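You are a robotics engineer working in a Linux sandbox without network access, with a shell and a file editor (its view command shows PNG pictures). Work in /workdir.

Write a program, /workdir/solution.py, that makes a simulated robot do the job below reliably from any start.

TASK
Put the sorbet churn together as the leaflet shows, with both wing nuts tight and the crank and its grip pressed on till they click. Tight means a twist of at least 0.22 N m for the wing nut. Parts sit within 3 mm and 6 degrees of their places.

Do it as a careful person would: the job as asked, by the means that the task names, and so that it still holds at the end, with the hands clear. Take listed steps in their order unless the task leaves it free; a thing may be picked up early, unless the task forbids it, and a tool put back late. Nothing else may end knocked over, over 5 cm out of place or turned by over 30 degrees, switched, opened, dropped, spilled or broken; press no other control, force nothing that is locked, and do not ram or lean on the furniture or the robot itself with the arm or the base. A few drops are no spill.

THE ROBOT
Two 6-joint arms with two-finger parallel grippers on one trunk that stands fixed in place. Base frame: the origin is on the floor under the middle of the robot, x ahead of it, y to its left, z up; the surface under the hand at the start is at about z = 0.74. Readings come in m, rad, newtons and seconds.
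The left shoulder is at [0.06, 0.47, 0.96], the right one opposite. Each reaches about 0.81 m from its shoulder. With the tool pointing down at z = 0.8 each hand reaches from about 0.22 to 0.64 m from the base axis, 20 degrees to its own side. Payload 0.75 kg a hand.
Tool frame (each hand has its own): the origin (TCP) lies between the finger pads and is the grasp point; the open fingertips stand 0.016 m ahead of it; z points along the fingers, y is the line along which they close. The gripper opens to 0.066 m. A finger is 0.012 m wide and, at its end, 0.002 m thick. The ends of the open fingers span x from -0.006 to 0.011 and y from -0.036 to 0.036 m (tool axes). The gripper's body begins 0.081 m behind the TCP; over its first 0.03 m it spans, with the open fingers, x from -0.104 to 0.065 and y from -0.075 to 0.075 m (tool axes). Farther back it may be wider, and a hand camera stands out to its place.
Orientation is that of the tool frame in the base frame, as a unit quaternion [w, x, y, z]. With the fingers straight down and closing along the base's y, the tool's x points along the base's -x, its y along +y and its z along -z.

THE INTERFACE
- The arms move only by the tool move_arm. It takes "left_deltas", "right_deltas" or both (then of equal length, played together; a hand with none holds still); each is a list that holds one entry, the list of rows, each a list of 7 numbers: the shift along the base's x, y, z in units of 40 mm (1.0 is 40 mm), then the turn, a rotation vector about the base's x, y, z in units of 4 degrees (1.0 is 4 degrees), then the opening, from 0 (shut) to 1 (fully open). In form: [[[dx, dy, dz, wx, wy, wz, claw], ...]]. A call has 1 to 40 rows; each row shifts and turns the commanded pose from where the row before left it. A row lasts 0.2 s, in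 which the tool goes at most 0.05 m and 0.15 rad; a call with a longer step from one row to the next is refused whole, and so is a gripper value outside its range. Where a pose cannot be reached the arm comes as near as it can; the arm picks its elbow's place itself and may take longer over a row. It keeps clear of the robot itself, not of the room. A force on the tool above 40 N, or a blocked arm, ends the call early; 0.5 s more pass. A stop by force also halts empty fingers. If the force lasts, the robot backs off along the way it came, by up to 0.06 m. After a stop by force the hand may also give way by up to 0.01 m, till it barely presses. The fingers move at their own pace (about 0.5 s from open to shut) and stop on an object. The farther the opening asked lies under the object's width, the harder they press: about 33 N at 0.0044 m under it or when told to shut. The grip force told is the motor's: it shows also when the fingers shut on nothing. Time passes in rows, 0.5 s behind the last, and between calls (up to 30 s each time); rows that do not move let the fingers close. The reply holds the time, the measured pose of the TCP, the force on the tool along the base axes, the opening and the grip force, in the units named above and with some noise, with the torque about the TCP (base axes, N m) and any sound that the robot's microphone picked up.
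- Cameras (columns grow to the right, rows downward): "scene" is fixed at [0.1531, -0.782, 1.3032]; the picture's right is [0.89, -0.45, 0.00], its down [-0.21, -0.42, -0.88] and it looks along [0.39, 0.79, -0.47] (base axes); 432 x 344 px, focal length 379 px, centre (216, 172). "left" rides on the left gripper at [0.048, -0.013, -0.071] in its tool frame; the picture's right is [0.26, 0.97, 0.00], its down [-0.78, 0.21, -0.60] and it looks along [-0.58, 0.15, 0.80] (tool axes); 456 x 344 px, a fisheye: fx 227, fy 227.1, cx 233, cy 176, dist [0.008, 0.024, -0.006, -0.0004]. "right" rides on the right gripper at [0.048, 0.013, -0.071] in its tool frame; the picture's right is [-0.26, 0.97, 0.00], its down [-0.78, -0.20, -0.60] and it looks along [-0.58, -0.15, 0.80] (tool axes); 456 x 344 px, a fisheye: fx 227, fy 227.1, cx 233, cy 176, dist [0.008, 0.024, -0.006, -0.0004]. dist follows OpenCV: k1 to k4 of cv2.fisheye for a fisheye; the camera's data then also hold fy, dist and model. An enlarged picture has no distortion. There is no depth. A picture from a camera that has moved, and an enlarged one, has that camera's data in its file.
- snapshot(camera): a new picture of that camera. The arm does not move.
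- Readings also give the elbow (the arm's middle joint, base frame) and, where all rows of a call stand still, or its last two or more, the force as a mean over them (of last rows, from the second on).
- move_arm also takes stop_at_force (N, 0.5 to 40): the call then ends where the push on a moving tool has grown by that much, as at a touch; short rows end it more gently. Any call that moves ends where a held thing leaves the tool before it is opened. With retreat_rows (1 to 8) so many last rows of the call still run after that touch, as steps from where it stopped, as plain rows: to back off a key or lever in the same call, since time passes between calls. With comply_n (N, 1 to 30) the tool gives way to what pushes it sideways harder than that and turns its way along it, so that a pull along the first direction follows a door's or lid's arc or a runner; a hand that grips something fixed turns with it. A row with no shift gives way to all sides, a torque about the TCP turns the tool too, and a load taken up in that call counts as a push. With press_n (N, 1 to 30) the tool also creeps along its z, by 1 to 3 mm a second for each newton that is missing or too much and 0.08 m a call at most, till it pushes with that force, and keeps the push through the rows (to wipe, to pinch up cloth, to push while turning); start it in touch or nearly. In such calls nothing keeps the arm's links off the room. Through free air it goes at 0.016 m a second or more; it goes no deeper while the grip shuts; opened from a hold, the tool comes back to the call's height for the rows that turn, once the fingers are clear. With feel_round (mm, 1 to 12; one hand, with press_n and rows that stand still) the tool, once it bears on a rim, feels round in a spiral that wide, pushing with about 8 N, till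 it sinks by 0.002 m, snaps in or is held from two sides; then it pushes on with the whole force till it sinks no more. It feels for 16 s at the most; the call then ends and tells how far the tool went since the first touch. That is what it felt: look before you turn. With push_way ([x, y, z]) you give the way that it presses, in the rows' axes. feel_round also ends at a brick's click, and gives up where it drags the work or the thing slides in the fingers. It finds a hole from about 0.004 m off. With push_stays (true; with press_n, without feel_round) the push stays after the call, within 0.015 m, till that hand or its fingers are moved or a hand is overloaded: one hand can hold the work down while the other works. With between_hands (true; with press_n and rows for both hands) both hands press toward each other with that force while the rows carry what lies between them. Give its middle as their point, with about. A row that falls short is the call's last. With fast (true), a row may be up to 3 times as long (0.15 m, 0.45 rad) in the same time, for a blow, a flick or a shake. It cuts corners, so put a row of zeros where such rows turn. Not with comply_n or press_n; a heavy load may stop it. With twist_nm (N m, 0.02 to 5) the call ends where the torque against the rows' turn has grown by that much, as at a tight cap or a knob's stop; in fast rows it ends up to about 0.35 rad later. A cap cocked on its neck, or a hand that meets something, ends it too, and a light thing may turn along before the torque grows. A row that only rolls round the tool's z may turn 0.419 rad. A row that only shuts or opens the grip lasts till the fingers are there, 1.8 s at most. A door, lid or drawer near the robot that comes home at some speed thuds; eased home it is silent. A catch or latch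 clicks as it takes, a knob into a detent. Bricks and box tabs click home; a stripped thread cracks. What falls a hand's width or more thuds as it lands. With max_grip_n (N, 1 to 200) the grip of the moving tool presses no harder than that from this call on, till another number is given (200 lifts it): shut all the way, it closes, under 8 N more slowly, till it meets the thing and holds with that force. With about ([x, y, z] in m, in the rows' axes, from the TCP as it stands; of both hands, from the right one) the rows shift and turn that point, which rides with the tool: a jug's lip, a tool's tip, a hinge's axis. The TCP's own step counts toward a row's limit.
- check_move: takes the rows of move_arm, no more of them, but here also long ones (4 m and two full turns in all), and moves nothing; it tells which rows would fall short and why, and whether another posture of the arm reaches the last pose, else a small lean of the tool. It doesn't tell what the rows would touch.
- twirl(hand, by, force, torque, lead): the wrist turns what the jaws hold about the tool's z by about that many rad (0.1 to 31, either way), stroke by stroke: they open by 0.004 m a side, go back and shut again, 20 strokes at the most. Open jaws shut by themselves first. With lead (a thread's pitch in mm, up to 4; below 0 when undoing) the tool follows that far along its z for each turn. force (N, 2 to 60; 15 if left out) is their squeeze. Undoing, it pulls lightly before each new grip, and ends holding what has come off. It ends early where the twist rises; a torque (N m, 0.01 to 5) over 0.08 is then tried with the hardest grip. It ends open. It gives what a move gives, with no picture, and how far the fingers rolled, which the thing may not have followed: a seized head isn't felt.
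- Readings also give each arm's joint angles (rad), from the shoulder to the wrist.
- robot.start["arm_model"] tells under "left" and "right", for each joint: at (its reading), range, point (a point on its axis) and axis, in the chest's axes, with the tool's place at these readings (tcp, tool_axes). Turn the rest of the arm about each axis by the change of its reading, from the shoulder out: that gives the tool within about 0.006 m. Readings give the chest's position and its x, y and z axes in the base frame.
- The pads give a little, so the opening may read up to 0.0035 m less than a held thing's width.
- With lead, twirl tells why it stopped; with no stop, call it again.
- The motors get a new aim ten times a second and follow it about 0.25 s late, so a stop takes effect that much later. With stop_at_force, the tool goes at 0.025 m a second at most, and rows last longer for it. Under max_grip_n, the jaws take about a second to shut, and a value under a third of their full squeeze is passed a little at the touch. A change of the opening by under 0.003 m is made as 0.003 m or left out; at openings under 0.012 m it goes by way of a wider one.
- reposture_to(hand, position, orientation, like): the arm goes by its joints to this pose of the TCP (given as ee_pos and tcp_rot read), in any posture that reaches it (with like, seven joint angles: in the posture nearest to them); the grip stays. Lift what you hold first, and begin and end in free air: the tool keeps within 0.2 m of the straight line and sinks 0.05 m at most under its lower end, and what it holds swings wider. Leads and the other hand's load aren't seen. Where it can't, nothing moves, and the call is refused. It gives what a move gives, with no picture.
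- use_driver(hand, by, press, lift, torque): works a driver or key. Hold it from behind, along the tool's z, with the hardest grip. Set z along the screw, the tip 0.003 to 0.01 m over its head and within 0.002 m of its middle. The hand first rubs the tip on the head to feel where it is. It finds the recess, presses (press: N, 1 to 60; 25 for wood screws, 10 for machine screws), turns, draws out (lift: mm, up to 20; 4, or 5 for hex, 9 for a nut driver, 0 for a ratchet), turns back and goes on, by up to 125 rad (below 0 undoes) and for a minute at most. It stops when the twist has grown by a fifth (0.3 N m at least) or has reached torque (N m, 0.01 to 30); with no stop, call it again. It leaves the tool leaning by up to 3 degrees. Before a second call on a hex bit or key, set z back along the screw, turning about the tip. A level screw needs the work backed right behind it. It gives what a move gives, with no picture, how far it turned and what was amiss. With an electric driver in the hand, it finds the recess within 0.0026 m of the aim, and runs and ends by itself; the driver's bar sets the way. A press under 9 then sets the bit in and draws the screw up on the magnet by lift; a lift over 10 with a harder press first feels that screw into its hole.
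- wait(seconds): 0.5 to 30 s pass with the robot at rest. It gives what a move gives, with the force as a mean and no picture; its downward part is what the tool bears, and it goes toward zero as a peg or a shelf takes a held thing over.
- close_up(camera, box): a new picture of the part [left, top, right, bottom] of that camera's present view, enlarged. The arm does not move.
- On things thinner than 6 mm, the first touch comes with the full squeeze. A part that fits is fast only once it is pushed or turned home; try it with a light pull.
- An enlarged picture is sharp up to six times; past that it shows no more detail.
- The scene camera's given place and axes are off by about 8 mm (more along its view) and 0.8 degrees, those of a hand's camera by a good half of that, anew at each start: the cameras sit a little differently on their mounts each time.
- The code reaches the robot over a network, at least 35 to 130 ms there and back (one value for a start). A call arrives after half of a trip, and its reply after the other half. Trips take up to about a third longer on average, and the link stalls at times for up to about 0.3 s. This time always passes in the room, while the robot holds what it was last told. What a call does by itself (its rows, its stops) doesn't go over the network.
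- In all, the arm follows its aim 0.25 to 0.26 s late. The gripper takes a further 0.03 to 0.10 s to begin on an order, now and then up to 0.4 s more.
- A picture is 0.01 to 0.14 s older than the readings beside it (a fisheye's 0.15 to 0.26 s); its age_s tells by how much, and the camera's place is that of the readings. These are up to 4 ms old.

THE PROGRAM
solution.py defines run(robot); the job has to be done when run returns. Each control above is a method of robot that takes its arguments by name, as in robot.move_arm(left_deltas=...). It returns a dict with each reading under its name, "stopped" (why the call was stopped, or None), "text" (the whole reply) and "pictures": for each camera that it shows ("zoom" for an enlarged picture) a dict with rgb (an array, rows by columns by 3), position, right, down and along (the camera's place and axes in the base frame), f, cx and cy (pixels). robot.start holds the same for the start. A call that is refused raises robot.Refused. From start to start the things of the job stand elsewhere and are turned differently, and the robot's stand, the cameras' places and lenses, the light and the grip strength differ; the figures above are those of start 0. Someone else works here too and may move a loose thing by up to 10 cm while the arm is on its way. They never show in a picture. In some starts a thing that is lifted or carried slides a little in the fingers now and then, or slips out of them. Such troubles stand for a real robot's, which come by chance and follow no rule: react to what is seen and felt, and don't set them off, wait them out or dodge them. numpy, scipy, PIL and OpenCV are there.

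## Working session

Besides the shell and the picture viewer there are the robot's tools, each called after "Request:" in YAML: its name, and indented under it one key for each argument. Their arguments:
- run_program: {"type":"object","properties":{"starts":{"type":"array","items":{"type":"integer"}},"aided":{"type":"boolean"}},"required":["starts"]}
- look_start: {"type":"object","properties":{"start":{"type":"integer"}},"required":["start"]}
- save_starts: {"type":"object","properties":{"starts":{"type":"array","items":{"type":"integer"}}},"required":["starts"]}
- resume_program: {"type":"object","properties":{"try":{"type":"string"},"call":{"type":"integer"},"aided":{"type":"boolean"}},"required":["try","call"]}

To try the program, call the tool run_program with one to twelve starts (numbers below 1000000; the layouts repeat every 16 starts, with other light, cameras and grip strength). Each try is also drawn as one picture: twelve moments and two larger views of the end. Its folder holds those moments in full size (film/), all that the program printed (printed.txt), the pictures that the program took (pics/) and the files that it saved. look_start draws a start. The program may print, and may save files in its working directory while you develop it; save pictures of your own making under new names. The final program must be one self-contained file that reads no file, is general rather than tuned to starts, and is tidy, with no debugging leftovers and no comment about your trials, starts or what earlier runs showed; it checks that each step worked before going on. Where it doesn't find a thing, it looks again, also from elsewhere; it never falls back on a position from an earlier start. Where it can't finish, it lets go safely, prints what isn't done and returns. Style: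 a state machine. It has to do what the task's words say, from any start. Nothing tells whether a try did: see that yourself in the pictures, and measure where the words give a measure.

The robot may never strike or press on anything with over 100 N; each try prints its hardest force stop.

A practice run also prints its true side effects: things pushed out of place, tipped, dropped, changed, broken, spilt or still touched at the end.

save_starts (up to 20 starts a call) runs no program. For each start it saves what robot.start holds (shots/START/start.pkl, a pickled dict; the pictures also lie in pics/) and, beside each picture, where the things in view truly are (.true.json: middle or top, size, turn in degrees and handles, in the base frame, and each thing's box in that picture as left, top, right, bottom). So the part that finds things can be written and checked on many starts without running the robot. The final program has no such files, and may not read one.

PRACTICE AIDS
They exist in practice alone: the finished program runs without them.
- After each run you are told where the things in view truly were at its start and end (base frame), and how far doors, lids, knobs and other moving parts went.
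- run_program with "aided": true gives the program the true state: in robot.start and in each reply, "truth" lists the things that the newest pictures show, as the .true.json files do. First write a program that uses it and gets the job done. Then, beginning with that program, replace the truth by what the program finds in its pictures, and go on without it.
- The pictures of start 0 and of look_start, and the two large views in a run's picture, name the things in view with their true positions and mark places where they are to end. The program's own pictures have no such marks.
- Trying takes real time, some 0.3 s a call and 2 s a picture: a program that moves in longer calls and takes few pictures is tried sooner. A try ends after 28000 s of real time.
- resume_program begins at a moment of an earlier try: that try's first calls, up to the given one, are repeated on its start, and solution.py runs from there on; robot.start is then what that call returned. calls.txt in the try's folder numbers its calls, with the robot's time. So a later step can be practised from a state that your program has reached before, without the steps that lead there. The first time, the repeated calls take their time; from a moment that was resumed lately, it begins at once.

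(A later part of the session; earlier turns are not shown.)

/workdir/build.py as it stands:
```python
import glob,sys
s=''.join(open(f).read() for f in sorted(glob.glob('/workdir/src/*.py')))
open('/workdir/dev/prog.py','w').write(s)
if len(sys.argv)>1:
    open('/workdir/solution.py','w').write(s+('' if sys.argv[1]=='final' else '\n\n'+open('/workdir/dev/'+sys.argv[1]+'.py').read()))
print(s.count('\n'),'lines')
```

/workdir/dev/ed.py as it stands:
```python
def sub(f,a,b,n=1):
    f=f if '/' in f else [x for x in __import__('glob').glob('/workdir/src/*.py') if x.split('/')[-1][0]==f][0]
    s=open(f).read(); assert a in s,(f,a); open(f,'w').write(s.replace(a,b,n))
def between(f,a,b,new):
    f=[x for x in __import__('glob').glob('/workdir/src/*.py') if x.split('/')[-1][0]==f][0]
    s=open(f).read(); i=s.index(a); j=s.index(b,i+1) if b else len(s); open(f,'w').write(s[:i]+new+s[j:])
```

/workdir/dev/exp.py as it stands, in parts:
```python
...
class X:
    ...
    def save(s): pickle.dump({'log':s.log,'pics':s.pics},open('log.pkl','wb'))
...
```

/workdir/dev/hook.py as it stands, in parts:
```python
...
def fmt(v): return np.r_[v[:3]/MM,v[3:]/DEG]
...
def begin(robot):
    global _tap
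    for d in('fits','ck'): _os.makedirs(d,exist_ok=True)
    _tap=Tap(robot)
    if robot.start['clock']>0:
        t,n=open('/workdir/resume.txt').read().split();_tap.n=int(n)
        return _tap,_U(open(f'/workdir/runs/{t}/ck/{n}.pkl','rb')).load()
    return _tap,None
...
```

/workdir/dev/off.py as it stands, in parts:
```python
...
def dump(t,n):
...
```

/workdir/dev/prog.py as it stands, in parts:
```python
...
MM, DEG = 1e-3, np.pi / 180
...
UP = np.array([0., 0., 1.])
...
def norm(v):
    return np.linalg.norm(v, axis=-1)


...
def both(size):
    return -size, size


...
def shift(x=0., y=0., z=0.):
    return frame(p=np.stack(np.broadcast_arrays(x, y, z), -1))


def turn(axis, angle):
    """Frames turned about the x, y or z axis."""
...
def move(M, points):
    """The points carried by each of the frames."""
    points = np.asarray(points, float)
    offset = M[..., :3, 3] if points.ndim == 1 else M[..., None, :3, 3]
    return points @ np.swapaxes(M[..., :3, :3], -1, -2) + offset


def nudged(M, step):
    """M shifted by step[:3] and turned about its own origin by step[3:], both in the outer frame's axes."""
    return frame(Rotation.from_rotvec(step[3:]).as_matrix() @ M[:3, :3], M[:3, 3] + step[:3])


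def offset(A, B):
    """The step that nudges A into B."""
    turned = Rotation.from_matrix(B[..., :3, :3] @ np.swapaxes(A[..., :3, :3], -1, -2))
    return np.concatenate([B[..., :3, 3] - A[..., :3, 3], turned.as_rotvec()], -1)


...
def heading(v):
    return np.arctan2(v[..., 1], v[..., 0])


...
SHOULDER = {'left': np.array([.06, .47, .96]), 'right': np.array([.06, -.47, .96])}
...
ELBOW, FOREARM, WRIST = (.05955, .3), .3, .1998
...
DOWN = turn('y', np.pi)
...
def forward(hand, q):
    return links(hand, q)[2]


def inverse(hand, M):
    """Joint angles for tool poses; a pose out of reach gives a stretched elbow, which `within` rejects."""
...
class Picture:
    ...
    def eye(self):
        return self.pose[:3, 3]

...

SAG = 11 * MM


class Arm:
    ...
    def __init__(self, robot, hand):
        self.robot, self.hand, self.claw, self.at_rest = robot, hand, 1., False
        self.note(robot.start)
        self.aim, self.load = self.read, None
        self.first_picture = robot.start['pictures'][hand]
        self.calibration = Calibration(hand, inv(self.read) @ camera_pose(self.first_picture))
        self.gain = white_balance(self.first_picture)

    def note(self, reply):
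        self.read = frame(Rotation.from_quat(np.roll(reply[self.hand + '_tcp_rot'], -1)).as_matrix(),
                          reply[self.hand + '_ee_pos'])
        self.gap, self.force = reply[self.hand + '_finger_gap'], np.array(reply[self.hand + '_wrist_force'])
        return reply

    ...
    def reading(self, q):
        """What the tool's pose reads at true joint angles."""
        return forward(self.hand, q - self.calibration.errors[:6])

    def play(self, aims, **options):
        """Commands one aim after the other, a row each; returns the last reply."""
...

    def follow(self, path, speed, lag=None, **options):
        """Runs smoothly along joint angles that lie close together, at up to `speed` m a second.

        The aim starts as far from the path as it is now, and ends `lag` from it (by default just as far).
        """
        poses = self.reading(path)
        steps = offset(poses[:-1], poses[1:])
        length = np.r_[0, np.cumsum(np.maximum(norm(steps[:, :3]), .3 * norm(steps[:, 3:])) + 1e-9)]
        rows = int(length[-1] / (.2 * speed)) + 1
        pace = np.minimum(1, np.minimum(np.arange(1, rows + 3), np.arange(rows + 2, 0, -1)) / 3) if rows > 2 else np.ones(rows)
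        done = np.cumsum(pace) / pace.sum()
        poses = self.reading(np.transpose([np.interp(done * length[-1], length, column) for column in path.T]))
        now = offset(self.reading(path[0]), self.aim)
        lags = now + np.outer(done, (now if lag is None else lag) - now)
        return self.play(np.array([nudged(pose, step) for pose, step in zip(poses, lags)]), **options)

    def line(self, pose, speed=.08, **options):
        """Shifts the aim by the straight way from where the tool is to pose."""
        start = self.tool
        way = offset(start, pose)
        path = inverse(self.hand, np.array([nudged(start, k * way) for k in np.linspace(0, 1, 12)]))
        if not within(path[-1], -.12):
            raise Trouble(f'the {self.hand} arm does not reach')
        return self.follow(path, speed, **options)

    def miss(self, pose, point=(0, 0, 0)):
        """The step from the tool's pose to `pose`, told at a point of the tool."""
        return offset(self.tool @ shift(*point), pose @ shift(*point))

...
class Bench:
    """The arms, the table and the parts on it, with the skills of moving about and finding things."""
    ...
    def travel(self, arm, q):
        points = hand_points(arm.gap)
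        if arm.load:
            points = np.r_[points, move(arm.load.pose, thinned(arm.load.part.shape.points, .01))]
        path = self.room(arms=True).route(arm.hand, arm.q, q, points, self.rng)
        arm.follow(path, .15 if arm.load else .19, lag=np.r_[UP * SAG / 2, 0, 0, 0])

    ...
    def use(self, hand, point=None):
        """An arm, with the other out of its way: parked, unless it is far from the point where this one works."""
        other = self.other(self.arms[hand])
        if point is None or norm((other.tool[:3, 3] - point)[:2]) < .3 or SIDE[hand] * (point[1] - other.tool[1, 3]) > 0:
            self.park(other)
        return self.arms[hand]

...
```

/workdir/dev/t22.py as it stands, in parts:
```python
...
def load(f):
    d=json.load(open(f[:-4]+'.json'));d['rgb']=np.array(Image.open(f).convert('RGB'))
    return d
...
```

View /workdir/v/a.png

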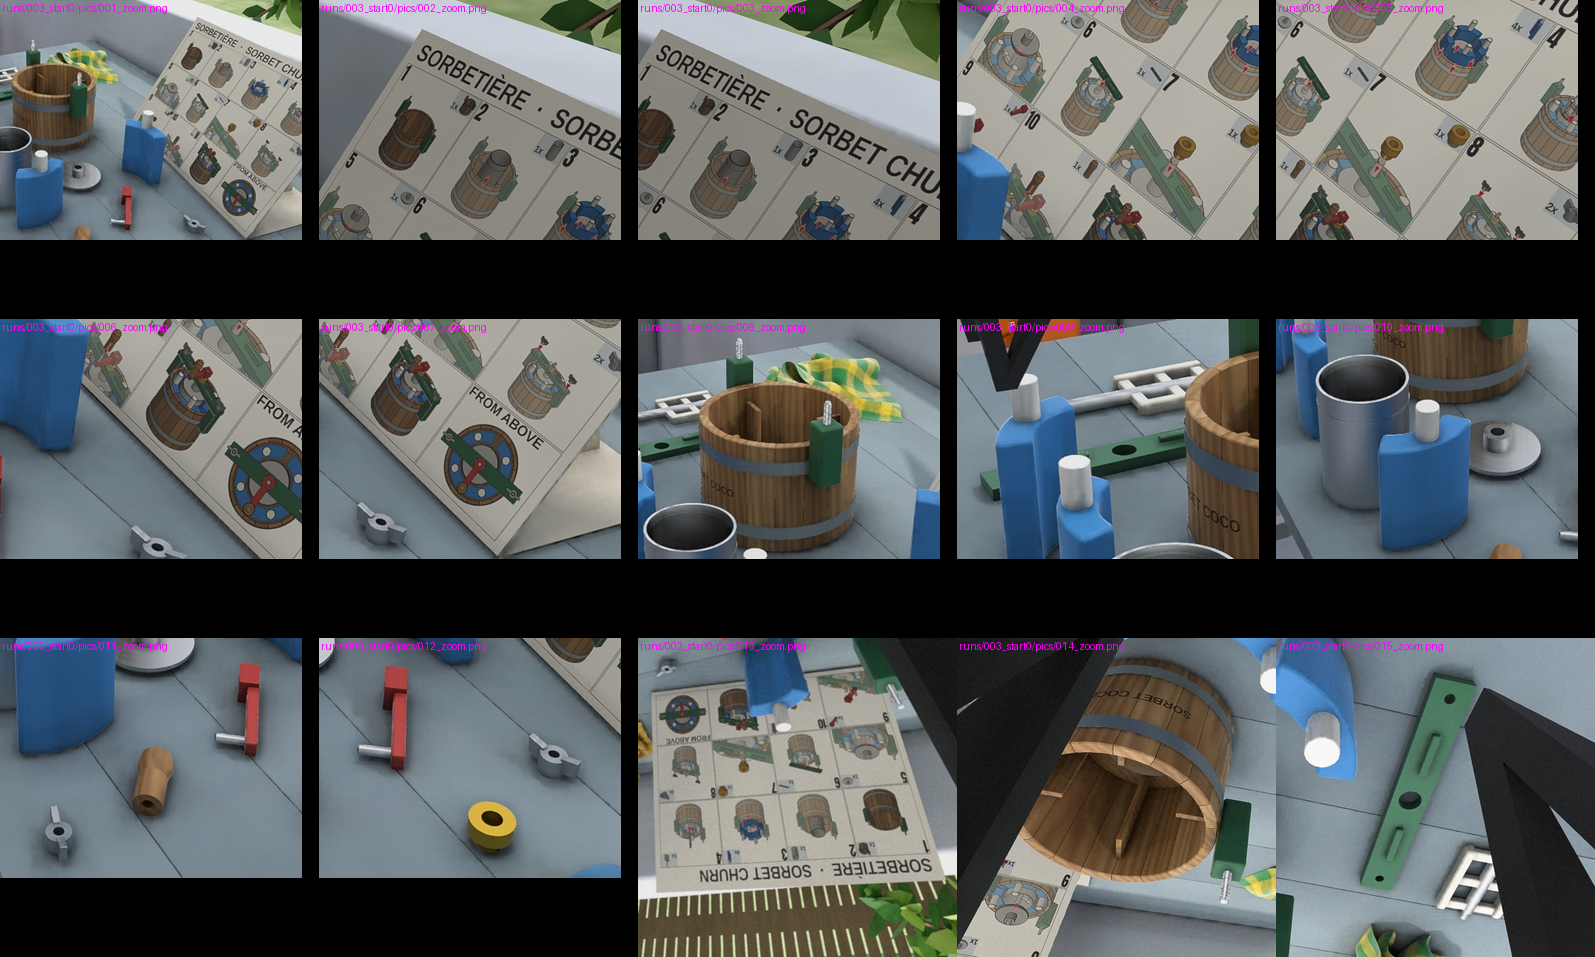

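```bash
cd /workdir && head -c 600 runs/013_start2/calls.txt; cat > dev/e3.py <<'EOF'
exec(open('/workdir/dev/hook.py').read())
def run(robot):
    robot,job=begin(robot)
    rng=np.random.default_rng(int(robot.start['left_ee_pos'][0]*1e4));log=[]
    b=Bench(robot)
    for hand,p,lean in (('right',(.38,-.1,1.06),0),('right',(.4,-.35,1.0),0),('left',(.38,-.05,1.06),.3)):
        arm=b.use(hand)
        M=shift(*p)@turn('z',heading(np.array(p)-SHOULDER[hand]))@turn('y',-lean)@DOWN
        q0=inverse(hand,M);arm.follow(np.linspace(arm.q,q0,30),.15,lag=np.zeros(6))
        qa=inverse(hand,arm.aim);base=qa.copy()
        for i in range(45):
            if i%3==0: qa=base+rng.uniform(-1,1,6)*np.array([.8,2.2,1.3,.9,.9,.9])*DEG;sgn=np.sign(qa-inverse(hand,arm.aim))
            else: qa=qa+sgn*rng.uniform(0,1,6)*.3*DEG
            q_before=inverse(hand,arm.read)
            r=arm.play(np.array([forward(hand,qa)]));q1=inverse(hand,arm.read)
            r2=arm.note(robot.wait(seconds=.5)) if i%2 else r
            log.append((hand,qa.copy(),q_before,q1,inverse(hand,arm.read),r2[hand+'_wrist_force'],r2[hand+'_wrist_torque'],{k:v for k,v in r2.items() if k.startswith(hand)}))
    _pk.dump(log,open('fr.pkl','wb'))
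EOF
python3 build.py e3
```

```text
1 4.8 s move_arm
2 7.0 s move_arm
3 8.1 s wait
4 8.2 s snapshot
5 8.9 s close_up
6 13.1 s move_arm
7 14.2 s wait
8 14.3 s snapshot
9 14.6 s close_up
10 16.8 s move_arm
11 17.9 s wait
12 18.0 s snapshot
13 18.3 s close_up
14 21.6 s move_arm
15 22.7 s wait
16 22.8 s snapshot
17 23.1 s close_up
18 27.7 s move_arm
19 28.8 s wait
20 29.0 s snapshot
21 29.2 s close_up
22 31.7 s move_arm
23 32.8 s wait
24 32.9 s snapshot
25 33.2 s close_up
26 37.7 s move_arm
27 38.8 s wait
28 38.9 s snapshot
29 39.2 s close_up
30 41.7 s move_arm
31 42.8 s wait
32 42.9 s snapshot
33 43.1 s close_up
34 45.4 s move_arm
1696 lines
```

Request:
run_program:
  starts: [0,2]
  aided: true

```text
start 0: the program ran to its end; ended at 195 s after 206 calls; force stops 0; side effects: none; picture: runs/014_start0/film.png
truly, at the start (base frame, m): churn tub middle [0.607, 0.059, 0.839], turned -90.0 degrees; churn can middle [0.417, -0.118, 0.804], turned -3.0 degrees; cold pack middle [0.686, -0.181, 0.814], turned 107.0 degrees; cold pack middle [0.411, 0.018, 0.814], turned -108.0 degrees; cold pack middle [0.439, -0.211, 0.814], turned 5.0 degrees; cold pack middle [0.42, 0.164, 0.814], turned -138.0 degrees; dasher middle [0.588, 0.401, 0.747], turned -90.0 degrees; can lid middle [0.563, -0.135, 0.755], turned -84.0 degrees; churn bridge middle [0.532, 0.281, 0.749], turned -178.0 degrees; brass bush middle [0.583, -0.392, 0.751], turned -132.0 degrees; wing nut middle [0.672, -0.357, 0.751], turned -75.0 degrees; wing nut middle [0.379, -0.322, 0.751], turned 75.0 degrees; crank middle [0.584, -0.261, 0.751], turned -126.0 degrees; crank grip middle [0.472, -0.304, 0.754], turned -129.0 degrees
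truly, at the end (base frame, m): churn tub middle [0.607, 0.059, 0.839], turned -90.0 degrees; churn can middle [0.417, -0.118, 0.804], turned -3.0 degrees; cold pack middle [0.686, -0.181, 0.814], turned 107.0 degrees; cold pack middle [0.411, 0.018, 0.814], turned -108.0 degrees; cold pack middle [0.439, -0.211, 0.814], turned 5.0 degrees; cold pack middle [0.42, 0.164, 0.814], turned -138.0 degrees; dasher middle [0.588, 0.401, 0.747], turned -90.0 degrees; churn bridge middle [0.532, 0.281, 0.749], turned -178.0 degrees; brass bush middle [0.583, -0.392, 0.751], turned -132.0 degrees; wing nut middle [0.672, -0.357, 0.751], turned -75.0 degrees; wing nut middle [0.379, -0.322, 0.751], turned 75.0 degrees; crank middle [0.584, -0.261, 0.751], turned -126.0 degrees; crank grip middle [0.472, -0.304, 0.754], turned -129.0 degrees

start 2: the program ran to its end; ended at 207 s after 206 calls; force stops 0; side effects: none; picture: runs/014_start2/film.png
truly, at the start (base frame, m): churn tub middle [0.518, 0.066, 0.839], turned -89.0 degrees; churn can middle [0.293, -0.095, 0.804], turned -162.0 degrees; cold pack middle [0.462, -0.13, 0.814], turned 93.0 degrees; cold pack middle [0.297, 0.035, 0.814], turned -94.0 degrees; cold pack middle [0.299, -0.192, 0.814], turned -5.0 degrees; cold pack middle [0.325, 0.171, 0.814], turned 135.0 degrees; dasher middle [0.511, 0.398, 0.747], turned -78.0 degrees; can lid middle [0.563, -0.179, 0.755], turned -173.0 degrees; churn bridge middle [0.482, 0.287, 0.749], turned -177.0 degrees; brass bush middle [0.361, -0.305, 0.751], turned -2.0 degrees; wing nut middle [0.487, -0.384, 0.751], turned -166.0 degrees; wing nut middle [0.551, -0.277, 0.751], turned 4.0 degrees; crank middle [0.477, -0.333, 0.751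], turned 179.0 degrees; crank grip middle [0.618, -0.351, 0.754], turned -83.0 degrees
truly, at the end (base frame, m): churn tub middle [0.518, 0.066, 0.839], turned -89.0 degrees; churn can middle [0.293, -0.095, 0.804], turned -162.0 degrees; cold pack middle [0.462, -0.13, 0.814], turned 93.0 degrees; cold pack middle [0.297, 0.035, 0.814], turned -94.0 degrees; cold pack middle [0.299, -0.192, 0.814], turned -5.0 degrees; cold pack middle [0.325, 0.171, 0.814], turned 135.0 degrees; dasher middle [0.511, 0.398, 0.747], turned -78.0 degrees; can lid middle [0.563, -0.179, 0.755], turned -173.0 degrees; churn bridge middle [0.482, 0.287, 0.749], turned -177.0 degrees; brass bush middle [0.361, -0.305, 0.751], turned -2.0 degrees; wing nut middle [0.487, -0.384, 0.751], turned -166.0 degrees; wing nut middle [0.551, -0.277, 0.751], turned 4.0 degrees; crank middle [0.477, -0.333, 0.751], turned 179.0 degrees; crank grip middle [0.618, -0.351, 0.754], turned -83.0 degrees
```

```bash
cd /workdir && cat > dev/t27.py <<'EOF'
exec(open('/workdir/dev/off.py').read())
from PIL import Image,ImageDraw
W,H=260,170
im=Image.new('RGB',(W*6,H*6),'white');d=ImageDraw.Draw(im)
for s,run in enumerate(('014_start0','014_start2')):
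    log=pickle.load(open(f'/workdir/runs/{run}/fr.pkl','rb'))
    if s==0: print(log[0][-1])
    for g in range(3):
        L=log[45*g:45*g+45];qa,qb,q1,q2=(np.array([l[k] for l in L])/DEG for k in (1,2,3,4))
        print(run,g,'q',qa.mean(0),'creep',np.abs(q2-q1)[1::2].max(0).round(3).tolist())
        for j in range(6):
            x0,y0=j*W,(s*3+g)*H;e=qa[:,j]-q2[:,j];mv=q2[:,j]-qb[:,j];sc=[1,2.5,1.5,1,1,1][j];c=np.median(e)
            d.rectangle([x0,y0,x0+W,y0+H],outline='black');d.line([x0+W/2,y0,x0+W/2,y0+H],fill='gray');d.text((x0+3,y0+3),f'j{j} c={c:.2f} ±{sc*.6:.2f}',fill='black')
            for k,(a,b) in enumerate(zip(mv,e)):
                x,y=x0+W/2+np.sign(a)*np.sqrt(abs(a)/sc/1.5)*W/2,y0+H/2-(b-c)/sc/.6*H/2
                d.ellipse([x-2,y-2,x+2,y+2],fill='red' if k%3==0 else 'blue')
im.save('/workdir/v/a.png')
EOF
python3 dev/t27.py
```

```text
{'right_ee_pos': [0.3809, -0.1005, 1.0546], 'right_tcp_rot': [-0.009, -0.415, 0.91, 0.007], 'right_wrist_force': [0.8, 0.4, 3.7], 'right_wrist_torque': [-0.32, 0.1, -0.03], 'right_finger_gap': 0.066, 'right_gripper_force': 0.1, 'right_joint angles': [0.848, 0.508, 0.0, 0.859, 0.019, 1.787, -0.007], 'right_elbow': [0.191, -0.322, 1.193], "right joints allow a turn about the tool's z of": [2.967, -2.967]}
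014_start0 0 q [ 49.3  28.5  48.8  -0.2 102.6  -0.1] creep [0.124, 0.233, 0.202, 0.212, 0.385, 0.326]
014_start0 1 q [ 19.3   1.3 100.   -0.1  78.7   0.1] creep [0.097, 0.083, 0.23, 0.23, 0.159, 0.197]
014_start0 2 q [ 58.3  51.1  11.2  -0.1 100.7   0. ] creep [0.085, 1.184, 2.07, 0.152, 1.255, 0.291]
014_start2 0 q [ 49.3  29.3  48.8   0.2 102.7  -0.1] creep [0.075, 0.21, 0.151, 0.215, 0.262, 0.159]
014_start2 1 q [ 19.5   0.9 100.   -0.   78.5  -0.2] creep [0.116, 0.141, 0.199, 0.136, 0.29, 0.216]
014_start2 2 q [ 58.2  51.3  11.   -0.  100.6  -0. ] creep [0.171, 1.253, 2.393, 0.134, 1.241, 0.196]
```

View /workdir/v/a.png

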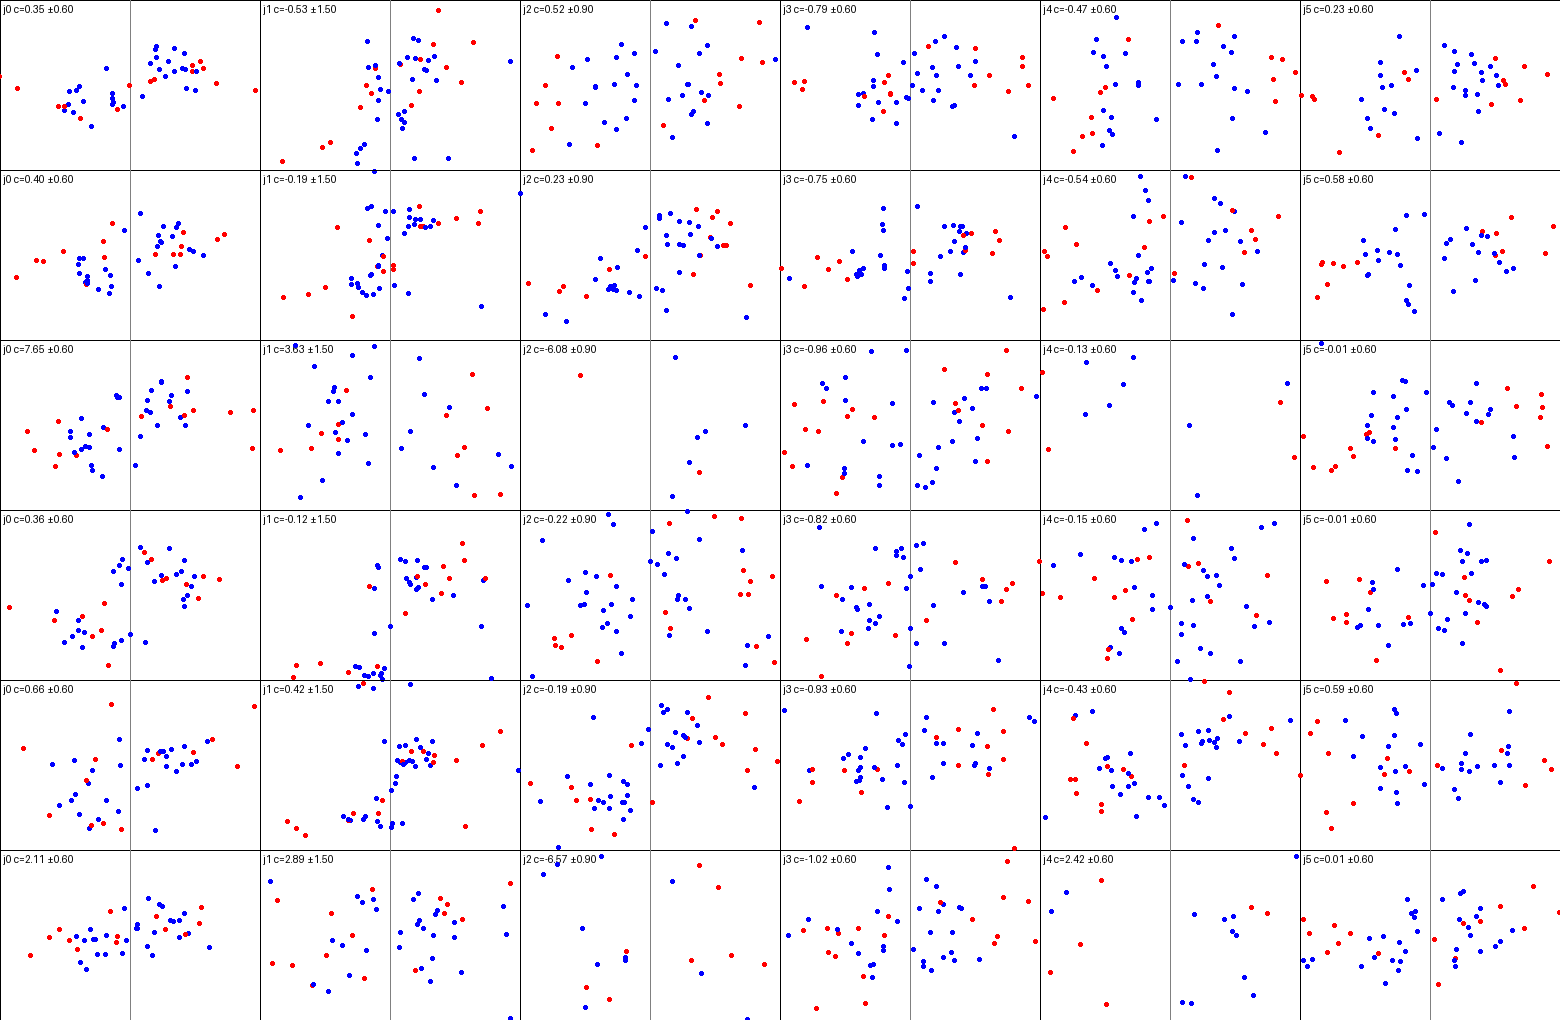

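```bash
cd /workdir && cat > dev/t27.py <<'EOF'
exec(open('/workdir/dev/off.py').read())
np.set_printoptions(precision=2)
from PIL import Image,ImageDraw
W,H=520,160
im=Image.new('RGB',(W*3,H*6),'white');d=ImageDraw.Draw(im)
for s,(run,g) in enumerate((('014_start0',0),('014_start0',1),('014_start2',0))):
    log=pickle.load(open(f'/workdir/runs/{run}/fr.pkl','rb'))
    L=log[45*g:45*g+45];qa,qb,q1,q2=(np.array([l[k] for l in L])/DEG for k in (1,2,3,4))
    qj=np.array([np.delete(l[-1]['right_joint angles'],2) for l in L])/DEG
    print('ik-joint',(q2-qj).mean(0),(q2-qj).std(0))
    for j in range(6):
        x0,y0=s*W,j*H;sc=[1.3,3,2,1.5,1.5,1.5][j];d.rectangle([x0,y0,x0+W,y0+H],outline='black')
        for v,c in((qa[:,j]-qa[:,j].mean(),'black'),(qj[:,j]-qj[:,j].mean(),'red'),(q2[:,j]-q2[:,j].mean(),'blue')):
            d.line([(x0+5+11*(k+u),y0+H/2-a/sc*H/2) for k,a in enumerate(v) for u in(0,1)],fill=c)
im.save('/workdir/v/a.png')
EOF
python3 dev/t27.py
```

```text
ik-joint [-0.   -0.01  0.02  0.01 -0.03  0.05] [0.05 0.06 0.11 0.05 0.08 0.06]
ik-joint [ 0.01 -0.01  0.01 -0.01 -0.05  0.06] [0.05 0.04 0.05 0.05 0.05 0.06]
ik-joint [ 0.01 -0.04  0.05 -0.01 -0.06  0.03] [0.04 0.05 0.09 0.06 0.07 0.05]
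```

View /workdir/v/a.png

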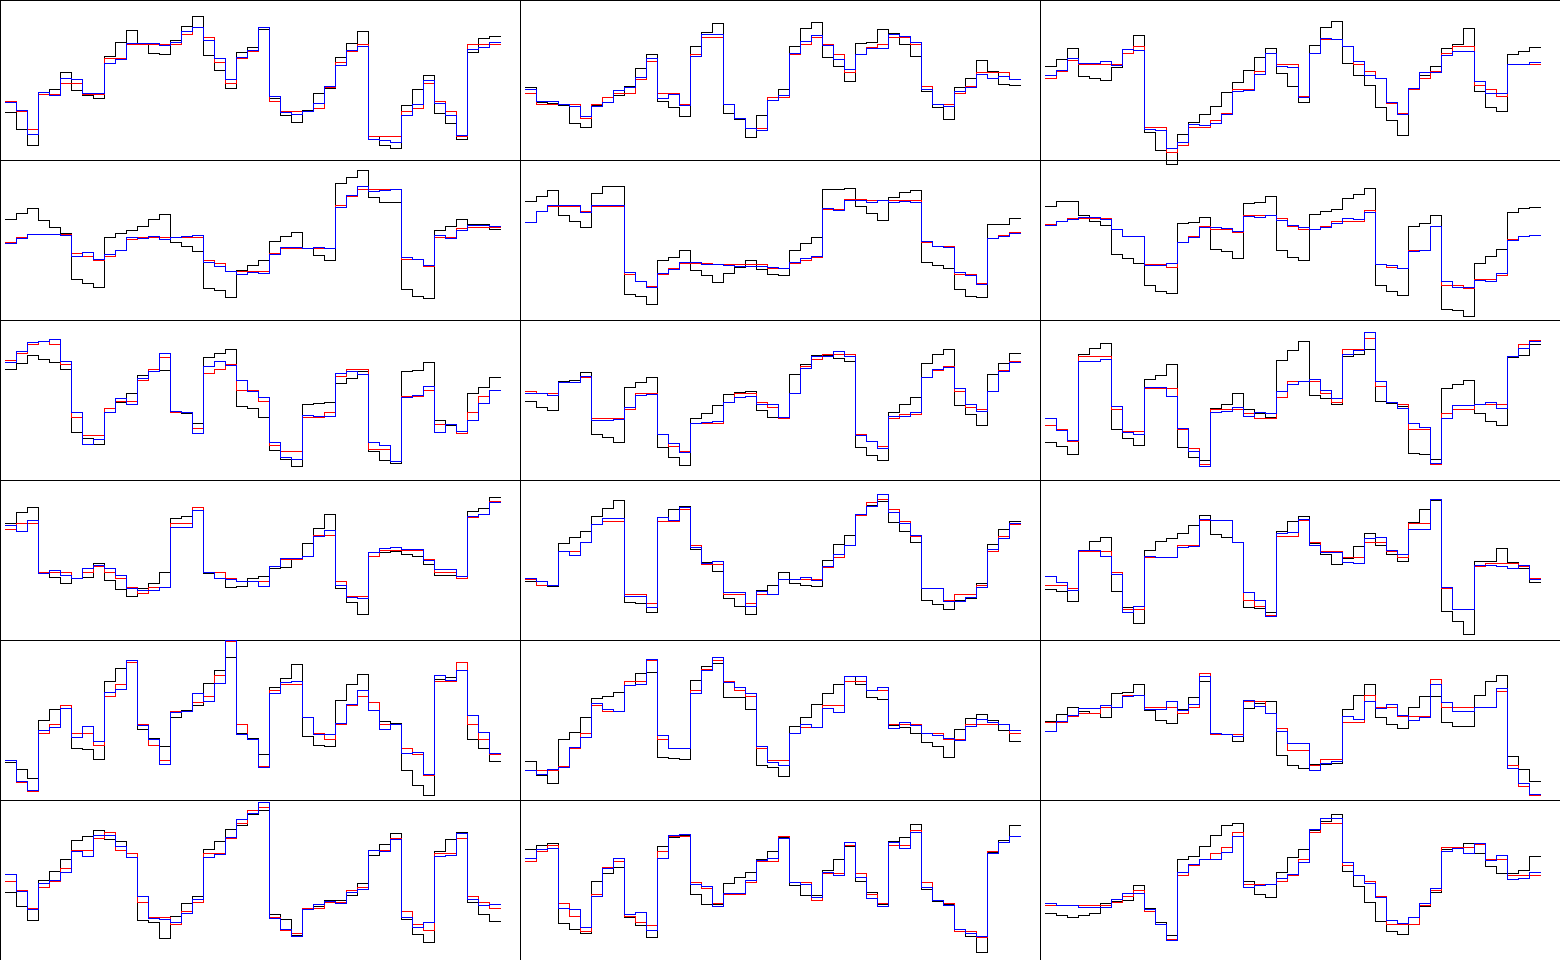

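```bash
cd /workdir && cat > dev/t28.py <<'EOF'
exec(open('/workdir/dev/off.py').read())
np.set_printoptions(precision=2)
from PIL import Image,ImageDraw
def jac(h,q): 
    M=forward(h,q);return np.array([offset(M,forward(h,q+1e-5*e))*1e5 for e in np.eye(6)]).T
W,H=260,240
im=Image.new('RGB',(W*6,H*4),'white');d=ImageDraw.Draw(im)
for s,(run,g) in enumerate((('014_start0',0),('014_start0',1),('014_start2',0),('014_start2',1))):
    log=pickle.load(open(f'/workdir/runs/{run}/fr.pkl','rb'))
    L=log[45*g:45*g+45];qa=np.array([l[1] for l in L])
    qj=np.array([np.delete(l[-1]['right_joint angles'],2) for l in L])
    tau=np.array([jac('right',q).T@np.r_[l[5],l[6]] for q,l in zip(qj,L)])
    e=(qa-qj)/DEG;mv=np.diff(qj,axis=0,prepend=qj[:1])/DEG
    out=[]
    for j in range(6):
        p=np.polyfit(tau[:,j],e[:,j],1);out.append(f'j{j} {p[0]:.2f}deg/Nm c{p[1]:.2f} res{np.std(e[:,j]-np.polyval(p,tau[:,j])):.2f} tau[{tau[:,j].min():.2f},{tau[:,j].max():.2f}]')
        x0,y0=j*W,s*H;d.rectangle([x0,y0,x0+W,y0+H],outline='black')
        for k in range(45):
            x=x0+10+(e[k,j]-e[:,j].min())/np.ptp(e[:,j])*(W-20);y=y0+10+(tau[k,j]-tau[:,j].min())/np.ptp(tau[:,j])*(H-20)
            d.ellipse([x-3,y-3,x+3,y+3],fill='red' if mv[k,j]>.09 else 'blue' if mv[k,j]<-.09 else 'gray')
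    print(run,g,'\n '.join(out))
im.save('/workdir/v/a.png')
EOF
python3 dev/t28.py
```

```text
014_start0 0 j0 -0.08deg/Nm c0.35 res0.15 tau[-0.75,0.77]
 j1 -0.16deg/Nm c-0.67 res0.63 tau[-2.23,2.66]
 j2 -0.07deg/Nm c0.56 res0.27 tau[-5.01,4.52]
 j3 -0.31deg/Nm c-0.76 res0.14 tau[-0.29,0.39]
 j4 0.05deg/Nm c-0.52 res0.23 tau[-4.59,3.28]
 j5 -1.93deg/Nm c0.25 res0.15 tau[-0.07,0.07]
014_start0 1 j0 -0.13deg/Nm c0.40 res0.15 tau[-0.38,0.23]
 j1 -0.34deg/Nm c-0.06 res0.48 tau[-1.30,1.87]
 j2 -0.12deg/Nm c0.18 res0.18 tau[-3.56,3.27]
 j3 -0.86deg/Nm c-0.77 res0.12 tau[-0.28,0.24]
 j4 -0.02deg/Nm c-0.57 res0.23 tau[-2.45,2.18]
 j5 -1.47deg/Nm c0.62 res0.16 tau[-0.05,0.06]
014_start2 0 j0 -0.33deg/Nm c0.32 res0.21 tau[-0.50,0.68]
 j1 0.04deg/Nm c-0.61 res0.82 tau[-2.53,2.77]
 j2 -0.08deg/Nm c-0.12 res0.31 tau[-5.68,5.16]
 j3 -0.58deg/Nm c-0.87 res0.19 tau[-0.25,0.35]
 j4 0.04deg/Nm c-0.20 res0.22 tau[-4.57,3.75]
 j5 -2.20deg/Nm c0.00 res0.18 tau[-0.08,0.07]
014_start2 1 j0 -0.45deg/Nm c0.58 res0.18 tau[-0.67,0.48]
 j1 -0.31deg/Nm c0.18 res0.41 tau[-1.85,2.21]
 j2 -0.14deg/Nm c-0.19 res0.23 tau[-3.86,3.99]
 j3 -0.32deg/Nm c-0.88 res0.15 tau[-0.35,0.35]
 j4 -0.03deg/Nm c-0.43 res0.22 tau[-2.98,2.31]
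 j5 -1.61deg/Nm c0.69 res0.20 tau[-0.05,0.07]
```

View /workdir/v/a.png

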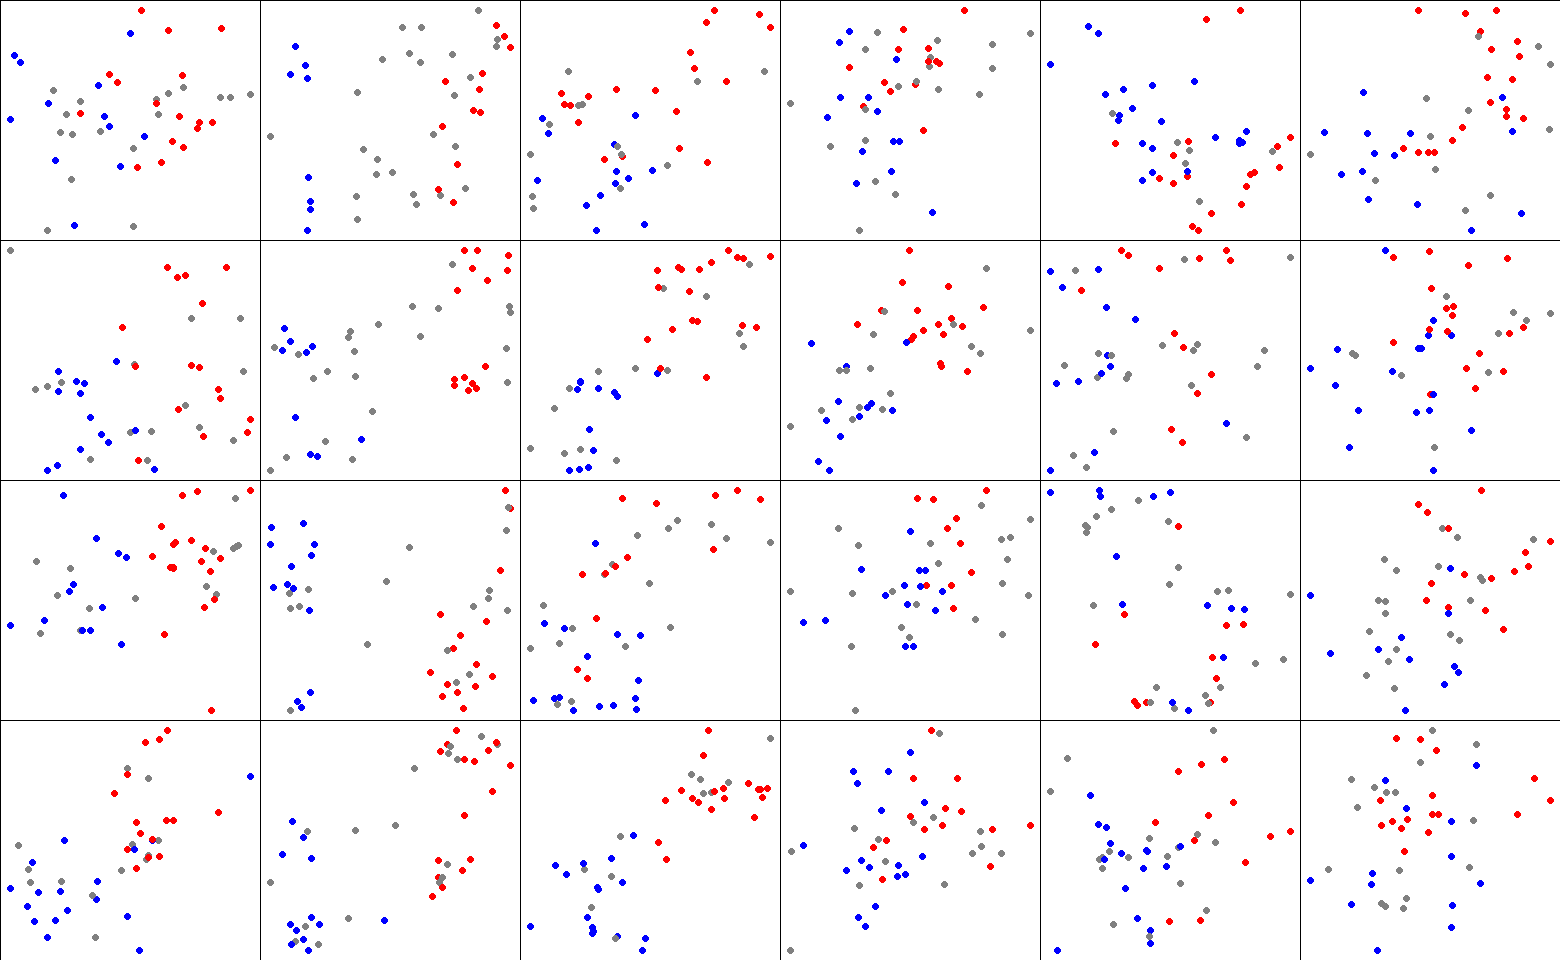

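```bash
cd /workdir && cat > dev/t28.py <<'EOF'
exec(open('/workdir/dev/off.py').read())
np.set_printoptions(precision=2)
for s,(run,g) in enumerate((('014_start0',0),('014_start0',1),('014_start2',0),('014_start2',1))):
    log=pickle.load(open(f'/workdir/runs/{run}/fr.pkl','rb'))
    L=log[45*g:45*g+45];qa=np.array([l[1] for l in L])/DEG
    qj=(np.array([np.delete(l[-1]['right_joint angles'],2) for l in L])+np.array([l[4] for l in L]))/2/DEG
    out=[]
    for j in range(6):
        def res(p):
            c,w,k=p;step=np.diff(qa[:,j]);ww=w-k*np.maximum(abs(step)-.4,0)
            return np.clip(qj[:-1,j],qa[1:,j]-c-np.maximum(ww,0),qa[1:,j]-c+np.maximum(ww,0))-qj[1:,j]
        p=least_squares(res,[np.mean(qa[:,j]-qj[:,j]),.2,0]).x;r=res(p);sm=np.arange(1,45)%3>0
        out.append(f'j{j} w{p[1]:.2f} k{p[2]:.2f} res{r[sm].std():.2f}/{r[~sm].std():.2f}')
    print(run,g,' | '.join(out))
    if s==0:
        for k in range(3,21): print((qa[k]-qa[k-1]),(qj[k]-qj[k-1]),(qa[k]-qj[k])-np.mean(qa-qj,0))
EOF
python3 dev/t28.py
```

```text
014_start0 0 j0 w0.15 k0.16 res0.08/0.05 | j1 w0.86 k0.01 res0.15/0.15 | j2 w0.26 k-0.04 res0.19/0.27 | j3 w0.18 k0.15 res0.08/0.08 | j4 w0.18 k0.00 res0.22/0.16 | j5 w0.18 k0.10 res0.11/0.12
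[ 0.87 -0.43 -0.09 -1.23  1.08  0.75] [ 0.62  0.01  0.04 -0.95  1.11  0.44] [ 0.01  0.53 -0.44 -0.01  0.22  0.09]
[ 0.05 -0.25 -0.06 -0.08  0.2   0.18] [-0.02 -0.01  0.01  0.02  0.12  0.09] [ 0.09  0.29 -0.51 -0.12  0.3   0.18]
[ 0.27 -0.23 -0.19 -0.11  0.03  0.23] [ 0.22 -0.01 -0.54 -0.04  0.35  0.19] [ 0.14  0.07 -0.16 -0.18 -0.03  0.21]
[-0.29 -1.73 -1.57  0.09 -0.75  0.36] [-0.01 -0.74 -1.3  -0.09 -0.53  0.36] [-0.15 -0.92 -0.42 -0.01 -0.25  0.21]
[-0.07 -0.14 -0.15  0.01 -0.03  0.07] [-0.2   0.01 -0.63  0.15  0.1  -0.04] [-0.02 -1.08  0.06 -0.14 -0.38  0.32]
[-0.05 -0.16 -0.15  0.27 -0.18  0.11] [ 0.01 -0.21  0.07  0.09 -0.26  0.31] [-0.08 -1.03 -0.17  0.05 -0.3   0.12]
[ 0.68  1.87  0.79 -0.32  1.46 -0.16] [ 0.53  0.19  0.68 -0.09  0.92  0.06] [ 0.07  0.65 -0.05 -0.18  0.25 -0.1 ]
[ 0.22  0.16  0.26 -0.18  0.24 -0.05] [ 0.03  0.19  0.26 -0.12  0.15 -0.28] [ 0.26  0.62 -0.05 -0.24  0.34  0.13]
[ 0.21  0.1   0.22 -0.13  0.11 -0.29] [ 0.24  0.44 -0.07 -0.2   0.47 -0.13] [ 0.22  0.28  0.24 -0.17 -0.01 -0.03]
[-0.22  0.15  0.46  0.17 -1.26 -1.19] [-0.    0.    0.58 -0.08 -1.18 -0.82] [ 0.    0.43  0.12  0.07 -0.09 -0.4 ]
[-0.16  0.26  0.1   0.09 -0.17 -0.04] [-0.    0.03  0.24  0.06 -0.33 -0.35] [-0.15  0.65 -0.03  0.1   0.08 -0.08]
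[-0.01  0.19  0.02  0.21 -0.16 -0.29] [-0.01 -0.06  0.36  0.03 -0.38 -0.01] [-0.15  0.9  -0.36  0.28  0.3  -0.37]
[ 0.23 -1.04 -1.05  1.01  0.55  0.41] [ 0.03  0.05 -1.41  1.16  0.95 -0.09] [ 0.05 -0.19 -0.    0.13 -0.1   0.13]
[ 0.23 -0.15 -0.03  0.03  0.13  0.24] [ 0.17  0.01 -0.01  0.    0.    0.2 ] [ 0.11 -0.34 -0.02  0.16  0.02  0.16]
[ 0.16 -0.2  -0.25  0.17  0.1   0.13] [ 0.09  0.02 -0.46  0.31  0.26  0.21] [ 0.18 -0.57  0.19  0.02 -0.13  0.08]
[-0.65 -1.36  1.67 -1.22  0.4   0.89] [-0.19 -0.94  1.53 -1.19 -0.02  0.85] [-0.27 -0.99  0.33 -0.01  0.29  0.12]
[-0.24 -0.1   0.08 -0.1   0.25  0.16] [-0.34 -0.13  0.11 -0.06  0.37  0.03] [-0.17 -0.96  0.29 -0.06  0.17  0.25]
[-0.28 -0.26  0.12 -0.17  0.24  0.22] [-0.34 -0.24  0.   -0.07  0.72  0.3 ] [-0.11 -0.98  0.4  -0.16 -0.31  0.16]
014_start0 1 j0 w0.14 k0.00 res0.08/0.06 | j1 w0.63 k-0.02 res0.10/0.07 | j2 w0.31 k-0.02 res0.12/0.14 | j3 w0.15 k0.05 res0.09/0.06 | j4 w0.19 k-0.13 res0.13/0.13 | j5 w0.11 k-0.02 res0.13/0.10
014_start2 0 j0 w0.23 k0.17 res0.09/0.09 | j1 w0.95 k0.05 res0.15/0.16 | j2 w0.45 k0.08 res0.20/0.27 | j3 w0.18 k-0.02 res0.13/0.12 | j4 w0.23 k0.21 res0.16/0.18 | j5 w0.18 k0.10 res0.12/0.16
014_start2 1 j0 w0.19 k-0.05 res0.11/0.17 | j1 w0.61 k-0.06 res0.10/0.10 | j2 w0.43 k0.07 res0.10/0.19 | j3 w0.10 k-0.13 res0.11/0.10 | j4 w0.20 k0.06 res0.10/0.14 | j5 w0.09 k-0.05 res0.15/0.24
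```

```bash
cd /workdir && cat > /tmp/p.py <<'EOF'
exec(open('/workdir/dev/ed.py').read())
sub('d','''SAG = 11 * MM
''','''SAG = 6 * MM
KEEN, SHARE = 6, .9


def backlash(q):
    """How far each joint's aim has to lead it before its friction lets it move."""
    reach = ELBOW[0] * np.cos(q[1]) + ELBOW[1] * np.sin(q[1]) + FOREARM * np.sin(q[1] + q[2])
    return np.array([.17, 1.8 * reach, .37, .14, .19, .13]) * DEG * SHARE
''')
sub('d','self.aim, self.load = self.read, None','self.aim, self.lead, self.load = self.read, np.zeros(6), None')
between('d','    def follow(','    def line(','''    def follow(self, path, speed, afresh=False, **options):
        """Runs smoothly along joint angles that lie close together, at up to `speed` m a second.

        The aim leads each joint by its backlash. It also keeps its present bias, or ends with that of a free arm.
        """
        poses = self.reading(path)
        steps = offset(poses[:-1], poses[1:])
        length = np.r_[0, np.cumsum(np.maximum(norm(steps[:, :3]), .3 * norm(steps[:, 3:])) + 1e-9)]
        rows = int(length[-1] / (.2 * speed)) + 1
        pace = np.minimum(1, np.minimum(np.arange(1, rows + 3), np.arange(rows + 2, 0, -1)) / 3) if rows > 2 else np.ones(rows)
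        done = np.cumsum(pace) / pace.sum()
        marks = np.transpose([np.interp(np.r_[0, done] * length[-1], length, column) for column in path.T])
        bias, aims = offset(self.reading(path[0] + self.lead), self.aim), []
        change = np.r_[UP * SAG, 0, 0, 0] - bias if afresh else 0
        for before, q, share in zip(marks, marks[1:], done):
            self.lead = np.clip(self.lead + KEEN * (q - before), *both(backlash(q)))
            aims.append(nudged(self.reading(q + self.lead), bias + share * change))
        reply = self.play(np.array(aims), **options)
        self.lead = np.clip(self.lead + path[-1] - self.q, *both(backlash(self.q)))
        return reply

''')
sub('f',"lag=np.r_[UP * SAG / 2, 0, 0, 0])","afresh=True)")
EOF
python3 /tmp/p.py; grep -n SAG src/*.py; cat > dev/e3.py <<'EOF'
exec(open('/workdir/dev/hook.py').read())
def run(robot):
    global KEEN,SHARE
    robot,job=begin(robot)
    rng=np.random.default_rng(int(robot.start['left_ee_pos'][0]*1e4));log=[]
    b=Bench(robot)
    for hand,p in (('right',(.38,-.1,1.03)),('right',(.4,-.35,1.0))):
        arm=b.use(hand)
        M=shift(*p)@turn('z',heading(np.array(p)-SHOULDER[hand]))@DOWN
        q0=inverse(hand,M);arm.follow(np.linspace(arm.q,q0,30),.15,afresh=True)
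        for i in range(27):
            KEEN,SHARE=[(0,0),(6,.9),(3,1.)][i%3]
            if not KEEN: arm.lead=arm.lead*0
            T=nudged(M,np.r_[rng.uniform(-4,4,2)*MM,rng.uniform(-6,6)*MM,rng.uniform(-1.5,1.5,3)*DEG])
            errs=[]
            for k in range(4):
                arm.line(T);errs.append(fmt(arm.miss(T)))
            log.append((i%3,errs))
    for m in range(3):
        E=np.array([e for k,e in log if k==m]);print(m,'xy',np.sqrt((E[...,:2]**2).sum(-1).mean(0)).round(2).tolist(),'z',np.sqrt((E[...,2]**2).mean(0)).round(2).tolist(),'rot',np.sqrt((E[...,3:]**2).sum(-1).mean(0)).round(2).tolist(),'best',np.median(norm(E[...,:2]).min(1)).round(2))
EOF
python3 build.py e3
```

```text
src/d_arm.py:5:SAG = 6 * MM
src/d_arm.py:75:        change = np.r_[UP * SAG, 0, 0, 0] - bias if afresh else 0
src/d_arm.py:110:        poses = raised(backed(self.tool, np.linspace(0, length, 12)), SAG / 2)
src/d_arm.py:115:        self.play(np.array([raised(self.read, SAG / 2)]))
src/g_hands.py:51:        arm.line(raised(arm.tool, HOVER + SAG))
1708 lines
```

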